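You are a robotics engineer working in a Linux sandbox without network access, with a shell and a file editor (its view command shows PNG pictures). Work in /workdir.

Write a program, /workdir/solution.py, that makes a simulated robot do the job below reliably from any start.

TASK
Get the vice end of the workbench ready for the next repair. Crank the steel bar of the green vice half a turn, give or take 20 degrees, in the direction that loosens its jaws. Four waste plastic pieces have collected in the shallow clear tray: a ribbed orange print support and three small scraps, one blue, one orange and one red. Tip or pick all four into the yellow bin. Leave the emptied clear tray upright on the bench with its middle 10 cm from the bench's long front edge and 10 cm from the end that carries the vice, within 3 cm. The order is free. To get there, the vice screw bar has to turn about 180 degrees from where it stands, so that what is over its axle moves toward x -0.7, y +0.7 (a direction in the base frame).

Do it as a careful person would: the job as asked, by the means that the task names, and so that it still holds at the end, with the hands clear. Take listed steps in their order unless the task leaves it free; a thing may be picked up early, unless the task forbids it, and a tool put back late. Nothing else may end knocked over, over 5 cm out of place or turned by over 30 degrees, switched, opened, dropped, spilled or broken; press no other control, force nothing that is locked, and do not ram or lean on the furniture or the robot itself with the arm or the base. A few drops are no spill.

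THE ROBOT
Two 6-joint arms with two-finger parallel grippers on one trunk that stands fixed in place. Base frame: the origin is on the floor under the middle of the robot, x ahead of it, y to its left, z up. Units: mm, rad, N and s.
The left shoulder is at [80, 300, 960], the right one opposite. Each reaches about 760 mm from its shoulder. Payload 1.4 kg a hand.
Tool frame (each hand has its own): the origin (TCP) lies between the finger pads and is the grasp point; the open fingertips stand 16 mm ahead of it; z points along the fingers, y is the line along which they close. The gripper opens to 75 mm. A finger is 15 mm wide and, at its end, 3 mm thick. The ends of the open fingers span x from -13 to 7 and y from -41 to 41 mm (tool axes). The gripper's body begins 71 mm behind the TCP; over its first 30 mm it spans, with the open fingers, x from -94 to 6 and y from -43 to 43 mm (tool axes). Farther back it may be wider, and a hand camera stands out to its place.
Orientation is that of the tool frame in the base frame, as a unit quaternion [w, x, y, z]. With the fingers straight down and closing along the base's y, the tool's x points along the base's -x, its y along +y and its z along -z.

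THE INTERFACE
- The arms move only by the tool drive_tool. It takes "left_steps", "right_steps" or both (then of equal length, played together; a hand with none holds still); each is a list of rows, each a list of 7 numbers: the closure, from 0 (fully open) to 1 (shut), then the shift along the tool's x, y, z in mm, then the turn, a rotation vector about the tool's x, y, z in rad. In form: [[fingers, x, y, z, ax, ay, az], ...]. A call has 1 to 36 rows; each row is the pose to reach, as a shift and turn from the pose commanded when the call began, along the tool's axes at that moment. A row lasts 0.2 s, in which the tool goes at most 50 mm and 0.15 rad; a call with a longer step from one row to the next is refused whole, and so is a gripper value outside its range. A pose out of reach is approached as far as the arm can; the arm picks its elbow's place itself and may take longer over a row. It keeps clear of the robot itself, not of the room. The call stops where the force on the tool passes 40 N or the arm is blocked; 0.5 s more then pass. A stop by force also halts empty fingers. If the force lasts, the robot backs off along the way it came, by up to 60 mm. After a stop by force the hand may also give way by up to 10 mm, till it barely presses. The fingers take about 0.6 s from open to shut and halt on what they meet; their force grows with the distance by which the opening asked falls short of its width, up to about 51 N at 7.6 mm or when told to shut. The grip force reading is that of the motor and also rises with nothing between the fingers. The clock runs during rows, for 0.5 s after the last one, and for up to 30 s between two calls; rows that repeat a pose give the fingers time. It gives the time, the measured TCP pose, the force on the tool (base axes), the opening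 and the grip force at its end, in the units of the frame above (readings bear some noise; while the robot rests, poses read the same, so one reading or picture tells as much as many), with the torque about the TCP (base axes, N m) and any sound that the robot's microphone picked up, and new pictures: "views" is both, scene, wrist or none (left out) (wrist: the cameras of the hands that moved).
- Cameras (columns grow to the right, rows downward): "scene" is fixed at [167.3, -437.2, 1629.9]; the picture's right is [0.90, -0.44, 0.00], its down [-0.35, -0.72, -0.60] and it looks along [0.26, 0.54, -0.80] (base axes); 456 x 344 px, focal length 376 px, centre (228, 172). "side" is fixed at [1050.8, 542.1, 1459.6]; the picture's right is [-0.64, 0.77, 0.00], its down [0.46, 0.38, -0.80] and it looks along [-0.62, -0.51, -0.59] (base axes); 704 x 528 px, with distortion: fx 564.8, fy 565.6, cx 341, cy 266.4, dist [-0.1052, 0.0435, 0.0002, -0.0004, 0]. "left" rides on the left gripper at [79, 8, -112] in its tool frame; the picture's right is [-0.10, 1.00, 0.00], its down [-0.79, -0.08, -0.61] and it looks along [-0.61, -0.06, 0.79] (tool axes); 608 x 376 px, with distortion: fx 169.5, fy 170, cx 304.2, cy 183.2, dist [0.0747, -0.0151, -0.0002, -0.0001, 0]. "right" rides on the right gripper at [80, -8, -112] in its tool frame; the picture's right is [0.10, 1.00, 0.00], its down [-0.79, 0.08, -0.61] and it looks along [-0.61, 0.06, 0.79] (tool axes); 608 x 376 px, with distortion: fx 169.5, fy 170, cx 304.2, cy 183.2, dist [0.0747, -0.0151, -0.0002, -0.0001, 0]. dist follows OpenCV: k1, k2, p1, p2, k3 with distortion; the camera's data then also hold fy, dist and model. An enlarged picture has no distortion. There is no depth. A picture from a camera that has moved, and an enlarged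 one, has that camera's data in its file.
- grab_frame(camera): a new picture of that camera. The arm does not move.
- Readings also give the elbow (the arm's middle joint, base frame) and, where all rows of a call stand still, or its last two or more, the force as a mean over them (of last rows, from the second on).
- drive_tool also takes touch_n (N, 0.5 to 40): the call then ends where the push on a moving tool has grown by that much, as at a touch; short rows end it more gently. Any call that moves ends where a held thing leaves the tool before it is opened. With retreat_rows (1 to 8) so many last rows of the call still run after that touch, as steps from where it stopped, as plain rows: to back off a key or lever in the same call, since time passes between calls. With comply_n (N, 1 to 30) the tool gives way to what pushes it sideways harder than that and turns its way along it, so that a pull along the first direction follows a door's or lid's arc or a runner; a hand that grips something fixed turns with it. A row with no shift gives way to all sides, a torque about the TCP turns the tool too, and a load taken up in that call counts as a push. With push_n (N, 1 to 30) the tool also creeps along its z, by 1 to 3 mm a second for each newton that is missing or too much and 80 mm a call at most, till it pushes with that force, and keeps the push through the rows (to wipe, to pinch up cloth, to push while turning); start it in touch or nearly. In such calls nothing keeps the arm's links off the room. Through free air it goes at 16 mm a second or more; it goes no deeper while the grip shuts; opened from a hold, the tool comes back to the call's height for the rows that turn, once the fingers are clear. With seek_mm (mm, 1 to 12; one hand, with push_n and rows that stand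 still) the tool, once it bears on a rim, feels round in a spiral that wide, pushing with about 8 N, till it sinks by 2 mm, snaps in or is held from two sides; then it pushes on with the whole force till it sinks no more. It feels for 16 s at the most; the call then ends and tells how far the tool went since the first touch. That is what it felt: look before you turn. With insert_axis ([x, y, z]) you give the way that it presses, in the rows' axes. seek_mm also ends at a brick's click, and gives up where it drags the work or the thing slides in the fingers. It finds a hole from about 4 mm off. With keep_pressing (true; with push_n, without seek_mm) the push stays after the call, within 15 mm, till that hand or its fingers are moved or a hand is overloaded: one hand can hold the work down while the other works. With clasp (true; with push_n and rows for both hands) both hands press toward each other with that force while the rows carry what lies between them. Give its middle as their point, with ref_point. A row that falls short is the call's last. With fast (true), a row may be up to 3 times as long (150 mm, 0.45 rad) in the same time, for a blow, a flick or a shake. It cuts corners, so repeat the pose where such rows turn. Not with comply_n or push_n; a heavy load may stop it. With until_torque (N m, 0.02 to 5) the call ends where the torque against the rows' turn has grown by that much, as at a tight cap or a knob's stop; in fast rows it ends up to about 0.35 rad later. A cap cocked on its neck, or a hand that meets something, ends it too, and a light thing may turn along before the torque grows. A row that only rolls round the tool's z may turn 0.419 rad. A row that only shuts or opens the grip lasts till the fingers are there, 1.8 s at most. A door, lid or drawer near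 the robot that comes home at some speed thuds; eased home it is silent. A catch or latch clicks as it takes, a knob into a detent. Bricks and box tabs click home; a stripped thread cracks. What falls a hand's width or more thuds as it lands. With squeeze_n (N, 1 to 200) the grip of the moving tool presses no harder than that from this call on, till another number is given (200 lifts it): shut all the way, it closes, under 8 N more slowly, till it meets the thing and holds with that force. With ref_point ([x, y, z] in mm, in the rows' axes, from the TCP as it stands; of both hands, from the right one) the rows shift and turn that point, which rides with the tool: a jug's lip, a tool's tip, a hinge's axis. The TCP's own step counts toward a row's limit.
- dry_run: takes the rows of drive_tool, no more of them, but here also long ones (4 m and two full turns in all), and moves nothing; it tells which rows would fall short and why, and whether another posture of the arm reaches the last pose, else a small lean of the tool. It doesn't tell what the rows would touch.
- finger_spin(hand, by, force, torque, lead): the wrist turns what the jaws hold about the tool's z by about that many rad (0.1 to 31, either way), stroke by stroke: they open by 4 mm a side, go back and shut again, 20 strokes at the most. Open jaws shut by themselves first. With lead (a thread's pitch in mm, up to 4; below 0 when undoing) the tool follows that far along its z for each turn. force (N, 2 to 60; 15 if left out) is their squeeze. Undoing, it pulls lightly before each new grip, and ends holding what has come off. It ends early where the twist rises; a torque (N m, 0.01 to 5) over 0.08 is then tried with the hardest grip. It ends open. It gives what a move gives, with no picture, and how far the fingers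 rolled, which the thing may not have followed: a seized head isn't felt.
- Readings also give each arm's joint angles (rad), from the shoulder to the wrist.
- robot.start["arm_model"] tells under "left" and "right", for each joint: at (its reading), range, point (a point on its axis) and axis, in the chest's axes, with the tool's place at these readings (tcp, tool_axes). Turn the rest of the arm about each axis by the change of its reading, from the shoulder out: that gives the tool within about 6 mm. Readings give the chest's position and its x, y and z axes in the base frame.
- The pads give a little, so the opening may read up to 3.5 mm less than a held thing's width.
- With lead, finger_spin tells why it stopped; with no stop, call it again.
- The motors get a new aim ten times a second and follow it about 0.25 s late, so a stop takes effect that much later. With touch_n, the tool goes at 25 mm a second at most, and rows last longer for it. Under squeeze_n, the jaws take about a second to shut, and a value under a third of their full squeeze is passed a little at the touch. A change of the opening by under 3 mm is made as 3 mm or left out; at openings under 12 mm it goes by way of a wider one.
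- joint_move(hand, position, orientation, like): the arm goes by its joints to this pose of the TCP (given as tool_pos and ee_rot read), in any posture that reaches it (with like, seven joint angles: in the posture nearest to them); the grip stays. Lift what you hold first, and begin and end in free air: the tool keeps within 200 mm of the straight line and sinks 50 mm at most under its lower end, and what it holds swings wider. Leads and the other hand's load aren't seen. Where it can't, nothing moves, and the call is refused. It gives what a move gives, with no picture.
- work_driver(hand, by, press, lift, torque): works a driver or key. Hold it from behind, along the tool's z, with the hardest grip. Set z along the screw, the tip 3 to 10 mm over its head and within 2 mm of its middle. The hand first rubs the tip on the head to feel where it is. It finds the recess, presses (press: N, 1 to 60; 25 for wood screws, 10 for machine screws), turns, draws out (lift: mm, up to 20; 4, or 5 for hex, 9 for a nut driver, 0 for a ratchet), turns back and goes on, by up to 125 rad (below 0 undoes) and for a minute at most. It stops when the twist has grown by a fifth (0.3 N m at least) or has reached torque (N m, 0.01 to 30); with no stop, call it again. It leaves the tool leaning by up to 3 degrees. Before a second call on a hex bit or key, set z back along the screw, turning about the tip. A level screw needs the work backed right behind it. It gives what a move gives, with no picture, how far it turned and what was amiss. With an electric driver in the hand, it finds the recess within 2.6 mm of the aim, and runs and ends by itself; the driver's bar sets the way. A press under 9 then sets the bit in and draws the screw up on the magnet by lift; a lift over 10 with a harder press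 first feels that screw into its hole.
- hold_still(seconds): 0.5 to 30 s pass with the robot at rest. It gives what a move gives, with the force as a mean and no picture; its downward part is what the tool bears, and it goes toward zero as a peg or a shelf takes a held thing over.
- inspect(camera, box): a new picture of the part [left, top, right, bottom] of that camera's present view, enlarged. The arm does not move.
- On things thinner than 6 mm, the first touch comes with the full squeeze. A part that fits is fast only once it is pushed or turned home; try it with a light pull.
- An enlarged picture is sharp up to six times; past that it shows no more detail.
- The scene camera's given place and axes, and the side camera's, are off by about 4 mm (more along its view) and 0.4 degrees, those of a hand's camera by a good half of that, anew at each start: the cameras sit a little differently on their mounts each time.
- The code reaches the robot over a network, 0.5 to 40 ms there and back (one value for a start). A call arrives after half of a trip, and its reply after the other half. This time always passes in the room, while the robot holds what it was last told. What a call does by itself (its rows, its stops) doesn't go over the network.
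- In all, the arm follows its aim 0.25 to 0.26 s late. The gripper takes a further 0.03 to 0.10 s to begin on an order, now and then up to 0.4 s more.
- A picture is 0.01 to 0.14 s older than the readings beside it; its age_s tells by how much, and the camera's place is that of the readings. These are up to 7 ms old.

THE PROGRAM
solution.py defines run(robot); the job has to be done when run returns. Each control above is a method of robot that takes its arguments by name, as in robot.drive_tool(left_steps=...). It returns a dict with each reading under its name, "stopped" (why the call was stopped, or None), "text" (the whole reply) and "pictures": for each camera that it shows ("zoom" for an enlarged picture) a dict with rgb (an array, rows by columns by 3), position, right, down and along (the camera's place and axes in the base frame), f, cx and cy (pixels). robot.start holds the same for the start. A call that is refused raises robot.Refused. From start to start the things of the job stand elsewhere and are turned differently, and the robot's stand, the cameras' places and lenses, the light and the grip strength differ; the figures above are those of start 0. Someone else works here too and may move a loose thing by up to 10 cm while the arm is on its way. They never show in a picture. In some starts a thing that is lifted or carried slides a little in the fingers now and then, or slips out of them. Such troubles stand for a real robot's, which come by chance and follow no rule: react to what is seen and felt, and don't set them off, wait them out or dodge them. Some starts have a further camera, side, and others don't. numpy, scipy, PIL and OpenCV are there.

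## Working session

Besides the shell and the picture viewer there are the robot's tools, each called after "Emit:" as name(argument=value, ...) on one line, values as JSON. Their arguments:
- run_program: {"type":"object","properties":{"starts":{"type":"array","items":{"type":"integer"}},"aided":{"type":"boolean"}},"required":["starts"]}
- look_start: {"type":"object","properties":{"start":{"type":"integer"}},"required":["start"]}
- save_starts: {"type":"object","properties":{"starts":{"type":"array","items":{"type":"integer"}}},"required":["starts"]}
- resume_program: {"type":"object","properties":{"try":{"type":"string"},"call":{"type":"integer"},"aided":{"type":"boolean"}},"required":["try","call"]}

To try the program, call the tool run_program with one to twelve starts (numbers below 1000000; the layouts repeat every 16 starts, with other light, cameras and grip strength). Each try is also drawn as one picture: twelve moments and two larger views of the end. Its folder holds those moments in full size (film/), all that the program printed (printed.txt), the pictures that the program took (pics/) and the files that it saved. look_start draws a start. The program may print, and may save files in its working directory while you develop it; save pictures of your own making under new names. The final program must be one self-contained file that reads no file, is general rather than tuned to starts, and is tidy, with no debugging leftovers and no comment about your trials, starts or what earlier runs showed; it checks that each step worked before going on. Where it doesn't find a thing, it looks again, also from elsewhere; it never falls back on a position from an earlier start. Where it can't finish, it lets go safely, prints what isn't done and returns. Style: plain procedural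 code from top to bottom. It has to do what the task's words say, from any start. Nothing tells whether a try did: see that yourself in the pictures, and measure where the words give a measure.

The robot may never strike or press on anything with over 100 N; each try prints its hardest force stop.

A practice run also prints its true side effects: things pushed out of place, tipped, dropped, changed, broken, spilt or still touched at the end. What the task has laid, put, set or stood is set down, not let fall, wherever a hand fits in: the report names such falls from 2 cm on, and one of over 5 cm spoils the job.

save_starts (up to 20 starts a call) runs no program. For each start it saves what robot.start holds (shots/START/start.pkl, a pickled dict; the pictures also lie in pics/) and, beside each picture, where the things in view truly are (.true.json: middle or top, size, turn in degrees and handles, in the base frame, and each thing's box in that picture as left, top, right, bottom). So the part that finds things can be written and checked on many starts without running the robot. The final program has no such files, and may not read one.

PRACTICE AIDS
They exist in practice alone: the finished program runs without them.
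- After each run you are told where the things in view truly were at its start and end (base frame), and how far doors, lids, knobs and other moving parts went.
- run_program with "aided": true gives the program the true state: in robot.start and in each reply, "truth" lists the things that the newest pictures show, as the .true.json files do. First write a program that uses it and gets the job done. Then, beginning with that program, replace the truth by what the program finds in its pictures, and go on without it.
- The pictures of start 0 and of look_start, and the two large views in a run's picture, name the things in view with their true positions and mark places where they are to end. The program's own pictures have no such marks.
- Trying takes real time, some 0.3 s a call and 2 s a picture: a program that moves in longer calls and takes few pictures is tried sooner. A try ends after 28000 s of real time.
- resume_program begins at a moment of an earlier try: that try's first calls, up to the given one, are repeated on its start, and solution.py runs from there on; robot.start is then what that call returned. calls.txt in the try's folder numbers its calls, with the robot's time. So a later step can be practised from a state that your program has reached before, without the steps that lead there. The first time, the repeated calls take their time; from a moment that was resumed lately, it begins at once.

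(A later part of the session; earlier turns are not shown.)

```bash
cd /workdir && sed -n 520,1100p dev/main.py
```

```text
def shift_hand(job, hand, shift, **options):
    position, axes = hand_pose(job, hand)
    return move(job, hand, position + shift, axes, **options)


def set_fingers(job, hand, opening, squeeze=15):
    job['closure'][hand] = float(np.clip(1 - opening / FULL_OPENING, 0, 1))
    play(job, hand, [hand_pose(job, hand)], squeeze_n=squeeze)
    return opening_of(job, hand)


def travel(job, hand, position, axes, within=12.0):
    """Go to a pose by way of the height that clears everything on the bench."""
    height = job['poses']['bench'][2] + CARRY_HEIGHT
    for place, turn in (hand_pose(job, hand), (position, axes)):
        if place[2] < height - 10:
            above = np.append(place[:2], height)
            stopped = move(job, hand, above, leaned(job, hand, above, turn))
            if stopped:
                return stopped
    return move(job, hand, position, axes, within=within)


def clearance(job, points, names):
    """The least distance of points (the last but one axis) from the named things."""
    return np.min([distance_to(SOLIDS[name], to_local(job['poses'][name], points)).min(-1) for name in names], axis=0)


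# ---------------------------------------------------------------- looking

def wrist_view(job, hand):
    picture = job['robot'].inspect(camera=hand, box=WRIST_BOX)['pictures']['zoom']
    view = make_view(picture, (*read_pose(job, hand), opening_of(job, hand)))
    view['error'] = hand_error(job, hand, view['pivot'])
    return view


def fixed_view(job, name):
    return make_view(job['robot'].grab_frame(camera=name)['pictures'][name])


def recheck(view, poses, name, span):
    """Somebody may have moved a loose thing: take a new pose for it if that fits the picture clearly better."""
    pose = poses[name]
    yaws = pose[3] + np.radians([-4, 0, 4])
    old = search(view, name, pose[:3], grid(8, 4), yaws, 6)
    if old[0] > 0.85:
        return old
    if name == 'tray':
        new = find_tray(view, poses, pose[:3], span)
        new[1][3] = pose[3] + (new[1][3] - pose[3] + np.pi / 2) % np.pi - np.pi / 2
    else:
        new = search(view, name, pose[:3], grid(span, 8), pose[3] + np.radians(range(0, 360, 10)), 6)
    return new if new[0] > max(old[0] + 0.12, 0.6) else (old[0], pose)


def look(job, hand, loose=(), doubt=1.0):
    """A wrist picture, with the hand's error, the poses of the named loose things and the pieces brought up to date.

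    doubt tells how much the error may have changed since the last look: 1 after a move across the bench.
    """
    view, poses = wrist_view(job, hand), dict(job['poses'])
    view['spread'] = doubt * np.repeat([4.0, 0.02], 3)
    spreads = {name: spread for name, spread in LANDMARKS.items() if name not in loose}
    expected, fits = view['error'], []
    for span in (0.0, 0.05 * doubt) if doubt >= 1 else (0.0,):
        view['error'] = expected
        align_view(view, {name: poses[name] for name in spreads}, span)
        shares = fit([view], poses, spreads, (14, 8, 4) if doubt >= 1 else (6,))[1]
        fits.append((sum(shares.values()) - 0.15 * len(fits), view['error']))
    view['error'] = max(fits, key=lambda result: result[0])[1]
    view['scores'] = {}
    for name in loose:
        view['scores'][name], poses[name] = recheck(view, poses, name, 126)
        if view['scores'][name] > 0.5:
            spreads[name] = (8, 0.08)
    view['spread'] = 0.5 * view['spread']
    poses, view['shares'] = fit([view], poses, spreads, (8, 4, 3))
    job['poses'].update({name: poses[name] for name in loose})
    job['error'][hand] = heading_to(job, hand, view['pivot']), view['error']
    job['pieces'] = find_pieces(view, job['poses'])
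    return view


def survey(job):
    """Find bench, vice, bin and tray, from further lookouts if the first does not show them well."""
    scene = fixed_view(job, 'scene')
    for position, yaw, pitch in LOOKOUTS:
        guesses = {name: find_anew(scene, name, BENCH_HEIGHT) for name in ('vice', 'bin')}
        move(job, 'left', np.array(position, float), aim(yaw, pitch))
        view, scene = wrist_view(job, 'left'), fixed_view(job, 'scene')
        align_view(view, {name: pose for name, (score, pose) in guesses.items() if score > 0.55}, 0.125)
        poses = {name: max(find_anew(view, name, BENCH_HEIGHT), guess, key=lambda found: found[0])[1] for name, guess in guesses.items()}
        if any(pose is None for pose in poses.values()):
            continue
        poses, _ = fit([view], poses, dict.fromkeys(poses, (15, 0.15)), (16, 10, 6), 10)
        poses['bin'] = search(view, 'bin', poses['bin'][:3], np.zeros((1, 3)), poses['bin'][3] + np.array([0, np.pi]), 3)[1]
        poses['bench'] = find_bench(view, poses['vice'])
        poses, shares = fit([view, scene], poses, dict.fromkeys(poses, (20, 0.15)), (24, 14, 8, 4, 3), 10)
        if min(shares.values()) < 0.55:
            continue
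        score, poses['tray'] = find_tray(view, poses, to_base(poses['bench'], [170, -220, 0]), 170)
        if score > 0.65:
            job['poses'], job['error']['left'] = poses, (heading_to(job, 'left', view['pivot']), view['error'])
            return
    raise Trouble('the bench, vice, bin and tray were not all found')


def look_over(job, spot, loose=(), turn=0.0):
    """Look down on a place of the bench from the carrying height."""
    heading = heading_to(job, 'left', spot) + turn
    back, height = (70, CARRY_HEIGHT + 35) if 'bin' in loose else (60, CARRY_HEIGHT)
    position = np.append(spot[:2], job['poses']['bench'][2]) + spin(UP * np.radians(heading)) @ [-back, 0, height]
    travel(job, 'left', position, leaned(job, 'left', position, aim(heading, 20)))
    return look(job, 'left', loose)


def see_loose(job, name):
    """Look down on the tray or the bin, following it if it has been moved, and searching from afar if it is gone."""
    for turn in (0, 0, 25, -25, 0):
        before = job['poses'][name]
        if look_over(job, before[:3], (name,), turn)['scores'][name] < 0.6:
            survey(job)
        elif np.linalg.norm(job['poses'][name] - before) < 20:
            return
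    raise Trouble(f'the {name} was not found again')


# ---------------------------------------------------------------- the waste

def grips_at(job, point, closing, floor):
    """Left hand poses that close along closing (degrees) at a point, fingertips on the floor, each with a cost."""
    for heading in (closing - 90, closing + 90):
        aside = abs((heading - heading_to(job, 'left', point) + 180) % 360 - 180)
        for pitch in (4, 12, 20, 28, 36, 44):
            axes = aim(heading, pitch)
            position = point - axes @ PINCH
            position[2] = floor - (axes @ [5, 0, 16])[2]
            yield position, axes, 0.1 * abs(pitch - 18) + 0.05 * aside


def plan_pick(job, piece):
    """The reachable grip on a piece that leaves the fingers most room: (position, axes, opening)."""
    things = [(job['poses']['tray'], AROUND_TRAY if piece['place'] == 'tray' else SOLIDS['tray'])]
    things += [(other['pose'], solid([block(*np.outer(other['size'], [-0.5, 0.5]).ravel(), -20, 14)]))
               for other in job['pieces'] if other is not piece]
    now, plans = hand_pose(job, 'left')[1], []
    for side in (0, 1):
        for play_room in (20, 11):
            opening = min(piece['size'][side] + play_room, FULL_OPENING)
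            hand = hand_solid(opening)['points']
            shifts = np.array([(x, y, 0) for x in (0, -4, 4) for y in (0, -0.2 * play_room, 0.2 * play_room)])
            extra = 0.05 * piece['size'][side] + 0.4 * (20 - play_room) + 0.4 * abs(shifts).sum(1)
            for centred, axes, cost in grips_at(job, piece['pose'][:3], np.degrees(piece['pose'][3]) + 90 * side, piece['pose'][2]):
                positions = centred + shifts @ axes.T * [1, 1, 0]
                points = hand @ axes.T
                low = positions[:, None] + points[points[:, 2] < 30]
                room = np.minimum(clearance(job, positions[:, None] + points, ('vice', 'bin')) - 10, 4)
                room = np.min([room, *(distance_to(form, to_local(pose, low)).min(1) for pose, form in things)], axis=0)
                costs = cost + extra - room - 2 * np.minimum(room, 0) + np.linalg.norm(turn_between(now, axes))
                plans.append((costs.min(), room[costs.argmin()], positions[costs.argmin()], axes, opening))
    for _, room, position, axes, opening in sorted(plans, key=lambda plan: plan[0]):
        if room > -9 and all(reachable(job, 'left', position + height * UP, axes) for height in (0, HOVER)):
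            return position, axes, opening
    raise Trouble(f'no grip reaches the {piece["colour"]} piece')


def lower_to_touch(job, position, axes):
    """Sink the left hand till it rests lightly on something, and return how far above the expected height that is."""
    if creep(job, 'left', position - 8 * UP, axes) > 12:
        here, now = hand_pose(job, 'left')
        creep(job, 'left', here - 6 * UP, now)
    return hand_pose(job, 'left')[0][2] - position[2]


def pick(job, piece):
    """Take a piece, looking again from right above it till the grip is settled. Returns whether the hand holds it."""
    position, axes, opening = plan_pick(job, piece)
    for _ in range(3):
        job['closure']['left'] = 1 - opening / FULL_OPENING
        if travel(job, 'left', position + HOVER * UP, axes):
            return False
        look(job, 'left', ('tray',), doubt=0.4)
        near = [other for other in job['pieces'] if np.linalg.norm(other['pose'][:2] - piece['pose'][:2]) < 15]
        if not near:
            return False
        piece, before = near[0], axes
        position, axes, opening = plan_pick(job, piece)
        if np.linalg.norm(turn_between(before, axes)) < 0.4:
            break
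    else:
        return False
    job['closure']['left'] = 1 - opening / FULL_OPENING
    there = not move(job, 'left', position + (HOVER - 8) * UP, axes, pace=4, within=5) and lower_to_touch(job, position, axes) < 13
    held = there and set_fingers(job, 'left', 0) > 6
    if not held:
        set_fingers(job, 'left', opening)
    shift_hand(job, 'left', HOVER * UP, pace=12, within=20)
    return held and holds_piece(job)


def plan_release(job):
    """The lowest pose in the bin that leaves the hand room all round and can be reached straight from above."""
    pose = job['poses']['bin']
    hand = np.vstack([hand_solid(34)['points'], block(-26, 20, -12, 12, 0, 24)])
    spots = to_base(pose, [(x, y, 0) for x in (-24, 0, 24) for y in range(-60, 61, 20)])
    heading, plans = heading_to(job, 'left', pose[:3]), []
    for pitch in (12, 24, 36, 48, 60):
        for roll in range(-90, 91, 30):
            axes = aim(heading, pitch, roll)
            turned = hand @ axes.T
            for height in (45, 60, 75, 90, 105, 120):
                points = spots[:, None] + height * UP + turned[turned[:, 2] < 155 - height]
                room = distance_to(BIN_WALLS, to_local(pose, points)).min(1)
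                if room.max() > 17:
                    cost = height - 0.5 * min(room.max(), 30) + 0.1 * abs(roll)
                    plans.append((cost, spots[room.argmax()] + height * UP, axes))
                    break
    for _, position, axes in sorted(plans, key=lambda plan: plan[0]):
        if all(reachable(job, 'left', np.append(position[:2], z), axes) for z in (pose[2] + CARRY_HEIGHT, position[2])):
            return position, axes
    raise Trouble('the inside of the bin is out of reach')


def holds_piece(job):
    return job['closure']['left'] == 1 and opening_of(job, 'left') > 5


def put_in_bin(job):
    """Carry the held piece to the bin and let it go low inside. Returns whether it was still held there."""
    for _ in range(4):
        see_loose(job, 'bin')
        if not holds_piece(job):
            return False
        pose = job['poses']['bin']
        position, axes = plan_release(job)
        above = np.append(position[:2], pose[2] + CARRY_HEIGHT)
        inside = not move(job, 'left', above, axes, within=10) and creep(job, 'left', position, axes) < 25
        look(job, 'left', ('bin',), doubt=0.4)
        inside = inside and np.linalg.norm(job['poses']['bin'] - pose) < 20 and holds_piece(job)
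        if inside:
            set_fingers(job, 'left', opening_of(job, 'left') + 14)
        move(job, 'left', above, axes, pace=20, within=20)
        if inside:
            return True
    raise Trouble('the hand did not get into the bin')


def pieces_at(job, place):
    return [piece for piece in job['pieces'] if piece['place'] == place]


def next_piece(job, wanted):
    """A piece in the tray, else one of the wanted colours, sought from several sides between the tray and the bin."""
    see_loose(job, 'tray')
    tray, towards = job['poses']['tray'][:3], job['poses']['bin'][:3] - job['poses']['tray'][:3]
    outlooks = [(tray + share * towards, turn) for share, turn in SEARCH] if wanted else []
    while True:
        found = pieces_at(job, 'tray') or [piece for piece in pieces_at(job, 'bench') if piece['colour'] in wanted]
        if found or not outlooks:
            return min(found, key=lambda piece: np.linalg.norm(piece['pose'][:3] - tray), default=None)
        spot, turn = outlooks.pop(0)
        look_over(job, spot, (), turn)


def clear_waste(job):
    wanted = list(WASTE)
    for _ in range(14):
        piece = next_piece(job, wanted)
        if piece is None:
            break
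        if pick(job, piece) and put_in_bin(job) and piece['colour'] in wanted:
            wanted.remove(piece['colour'])
    if wanted:
        see_loose(job, 'bin')
        seen = [piece['colour'] for piece in pieces_at(job, 'bin')]
        missing = [colour for colour in wanted if seen.count(colour) < WASTE.count(colour)]
        if missing:
            raise Trouble(f'these pieces are not seen in the bin: {", ".join(missing)}')


# ---------------------------------------------------------------- the tray

def tray_points(pose):
    return to_base(pose, SOLIDS['tray']['points'][::3])


def plan_tray_goal(job):
    """The pose nearest to the goal, in place and turn, at which the tray stands free of the bin."""
    tray, goal = job['poses']['tray'], to_base(job['poses']['bench'], TRAY_GOAL)
    plans = []
    for shift in grid(20, 4):
        for turn in np.radians(range(-90, 91, 15)):
            if np.linalg.norm(shift) <= 20:
                pose = np.append(goal + shift, tray[3] + turn)
                room = min(clearance(job, tray_points(pose), ('bin', 'vice')), 12)
                plans.append((np.linalg.norm(shift) + 8 * abs(turn) - 3 * room, pose))
    return min(plans, key=lambda plan: plan[0])[1]


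def tray_way(job, goal):
    """Poses from the tray's place to the goal, bent aside where the straight way would graze the bin or the vice."""
    start, plans = job['poses']['tray'], []
    shares = np.linspace(0, 1, 13)[1:, None]
    for bend in grid(60, 20):
        way = start + shares * (goal - start) + np.sin(np.pi * shares) * np.append(bend, 0)
        room = min(clearance(job, np.array([tray_points(pose) for pose in way[:-1]]), ('bin', 'vice')).min(), 10)
        inside = (to_local(job['poses']['bench'], way[:, :3])[:, :2] * [1, -1]).min()
        plans.append((0.05 * np.linalg.norm(bend) - room - min(inside, 45), way))
    return min(plans, key=lambda plan: plan[0])[1]


def carried(tray, pose, position, axes):
    """The hand's pose once the tray that it holds has gone from the pose tray to the given one."""
    return to_base(pose, to_local(tray, position)), spin(UP * (pose[3] - tray[3])) @ axes


def plan_tray_grip(job, way):
    """A grip on a wall of the tray that stays in reach and clear of things all the way."""
    tray, hand, plans = job['poses']['tray'], hand_solid(34)['points'], []
    for wall, closing, extra in (([0, 53, 0], 90, 0), ([0, -53, 0], 90, 0), ([73, 0, 0], 0, 4), ([-73, 0, 0], 0, 4)):
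        for position, axes, cost in grips_at(job, to_base(tray, wall), np.degrees(tray[3]) + closing, tray[2] + FLOOR_THICKNESS):
            poses = [carried(tray, pose, position, axes) for pose in (tray, *way[2::3])]
            room = clearance(job, np.array([p + hand @ a.T for p, a in poses]), ('bin', 'vice')).min()
            plans.append((cost + extra - 0.3 * min(room, 50), room, poses))
    for _, room, poses in sorted(plans, key=lambda plan: plan[0]):
        if room > 6 and all(reachable(job, 'left', p + HOVER * UP, a) for p, a in poses):
            return poses[0]
    raise Trouble('no grip on the tray is free')


def carry_tray(job, goal):
    """Take the tray by a wall, carry it just over the bench to the goal and set it down."""
    position, axes = plan_tray_grip(job, tray_way(job, goal))
    job['closure']['left'] = 1 - 34 / FULL_OPENING
    expected = job['poses']['tray']
    if travel(job, 'left', position + (HOVER + 10) * UP, axes):
        return
    score = look(job, 'left', ('tray',), doubt=0.4)['scores']['tray']
    tray = job['poses']['tray']
    if score < 0.5 or np.linalg.norm(tray[:2] - expected[:2]) > 15 or abs(tray[3] - expected[3]) > 0.2:
        return
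    position, axes = carried(expected, tray, position, axes)
    there = not move(job, 'left', position + HOVER * UP, axes, pace=4, within=5) and lower_to_touch(job, position, axes) < 13
    if there and set_fingers(job, 'left', 0, squeeze=30) > 0.8:
        position, axes = hand_pose(job, 'left')
        way = [carried(tray, pose, position + 12 * UP, axes) for pose in (tray, *tray_way(job, goal))]
        if not play(job, 'left', way):
            creep(job, 'left', *way[-1])
            creep(job, 'left', way[-1][0] - 18 * UP, way[-1][1])
        job['poses']['tray'] = goal
    set_fingers(job, 'left', 22)
    shift_hand(job, 'left', HOVER * UP, pace=12, within=20)


def tray_miss(job, pose):
    return np.linalg.norm(to_local(job['poses']['bench'], pose[:3])[:2] - TRAY_GOAL[:2])


def park_tray(job):
    see_loose(job, 'bin')
    see_loose(job, 'tray')
    if pieces_at(job, 'tray'):
        raise Trouble('the tray is not empty, so it stays where it is')
    for _ in range(6):
        goal = plan_tray_goal(job)
        if tray_miss(job, job['poses']['tray']) < max(12, tray_miss(job, goal) + 4):
            return
        carry_tray(job, goal)
        see_loose(job, 'tray')
    if tray_miss(job, job['poses']['tray']) > 25:
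        raise Trouble('the tray is not at its place')


# ---------------------------------------------------------------- the vice

def bar_direction(angle):
    """In the vice's frame. The angle (degrees) grows as the jaws loosen, and 90 is straight down."""
    return np.array([0.0, np.cos(np.radians(angle)), -np.sin(np.radians(angle))])


def find_bar(view, vice):
    """The angle of the steel bar, from 0 to 180: where two edges, a bar's width apart, run through the hub."""
    eye = to_local(vice, camera(view)[0])
    lengths = np.concatenate([np.arange(-76, -20, 3), np.arange(22, 78, 3)])[:, None, None]
    offsets = np.arange(-12, 12.1, 1.0)[:, None]
    scores = []
    for angle in range(180):
        across = unit(np.cross(bar_direction(angle), HUB - eye))
        pixels = project(view, to_base(vice, HUB + lengths * bar_direction(angle) + offsets * across))
        colours = np.stack([sample(np.log(channel + 15), pixels) for channel in view['rgb'].transpose(2, 0, 1)], -1)
        edges = np.minimum(np.nan_to_num(np.linalg.norm(colours[:, 2:] - colours[:, :-2], axis=2)), 0.4)
        scores.append(np.minimum(edges[:, :-11], edges[:, 11:]).mean(0).max())
    return float(np.argmax(scores)), max(scores)


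def see_bar(job):
    vice = job['poses']['vice']
    position = to_base(vice, HUB + [-80, 0, 90])
    move(job, 'right', position, leaned(job, 'right', position, aim(np.degrees(vice[3]) - 5, 58)))
    view = look(job, 'right', doubt=2.0)
    return find_bar(view, job['poses']['vice'])[0]


def crank_pose(job, angle, back=0.0):
    """The right hand on the end of the bar that stands at angle, or back from it along the fingers."""
    vice = job['poses']['vice']
    axes = aim(np.degrees(vice[3]) - 7, 78, 90 - angle)
    return to_base(vice, HUB + [2, 0, 0] + CRANK_RADIUS * bar_direction(angle)) - back * axes[:, 2], axes


def crank_stroke(job, first, last):
    """Take the bar's end at the angle first and swing it to last. Returns how far it was surely taken."""
    job['closure']['right'] = 1 - 36 / FULL_OPENING
    move(job, 'right', *crank_pose(job, first, 55))
    look(job, 'right', doubt=0.8)
    move(job, 'right', *crank_pose(job, first, 28), pace=12, within=3)
    reached = first
    if creep(job, 'right', *crank_pose(job, first)) < 14 and set_fingers(job, 'right', 0, squeeze=12) > 5:
        for stop in np.linspace(first, last, 1 + int(np.ceil(abs(last - first) / 46)))[1:]:
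            stopped = play(job, 'right', [crank_pose(job, angle) for angle in np.linspace(reached, stop, 11)[1:]])
            if stopped or opening_of(job, 'right') < 5:
                break
            reached = stop
    set_fingers(job, 'right', 36)
    shift_hand(job, 'right', -55 * hand_pose(job, 'right')[1][:, 2], pace=12)
    return reached - first


def crank_vice(job):
    move(job, 'right', REST['right'], aim(0, 20))
    start = now = see_bar(job)
    for _ in range(5):
        rest = start + 180 - now
        if abs(rest) < 8:
            return
        first = (now + 20) % 180 - 20 if rest > 0 else (now - 20) % 180 + 20
        expected = now + crank_stroke(job, first, np.clip(first + rest + 2 * np.sign(rest), -20, 200))
        now = expected + (see_bar(job) - expected + 90) % 180 - 90
    if abs(start + 180 - now) > 16:
        raise Trouble(f'the vice bar has turned {now - start:.0f} degrees, not 180')


# ---------------------------------------------------------------- the job

def withdraw_left(job):
    """Put a piece that is still held back into the tray, let go, and take the hand away from the bench."""
    if holds_piece(job):
        position = job['poses']['tray'][:3] + 22 * UP
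        axes = leaned(job, 'left', position + HOVER * UP, aim(heading_to(job, 'left', position), 20))
        travel(job, 'left', position + HOVER * UP, axes)
        lower_to_touch(job, position, axes)
    set_fingers(job, 'left', 34)
    travel(job, 'left', REST['left'], aim(0, 20))


def withdraw_right(job):
    set_fingers(job, 'right', 36)
    move(job, 'right', REST['right'], aim(0, 20))


def attempt(job, step):
    try:
        step(job)
    except (Trouble, job['robot'].Refused) as trouble:
        print(f'Not done ({step.__name__}): {trouble}')
        return False
    return True


def run(robot):
    job = {'robot': robot, 'reply': robot.start, 'poses': {}, 'pieces': [], 'closure': {'left': 0.6, 'right': 0.5},
           'error': dict.fromkeys(('left', 'right'), (0.0, np.zeros(6)))}
    move(job, 'left', np.array([280.0, 310.0, 980.0]), aim(0, 10))
    if not attempt(job, survey):
        print('Not done: the waste, the tray and the vice')
        return
    for step in (clear_waste, withdraw_left, park_tray, withdraw_left, crank_vice, withdraw_right):
        attempt(job, step)
```

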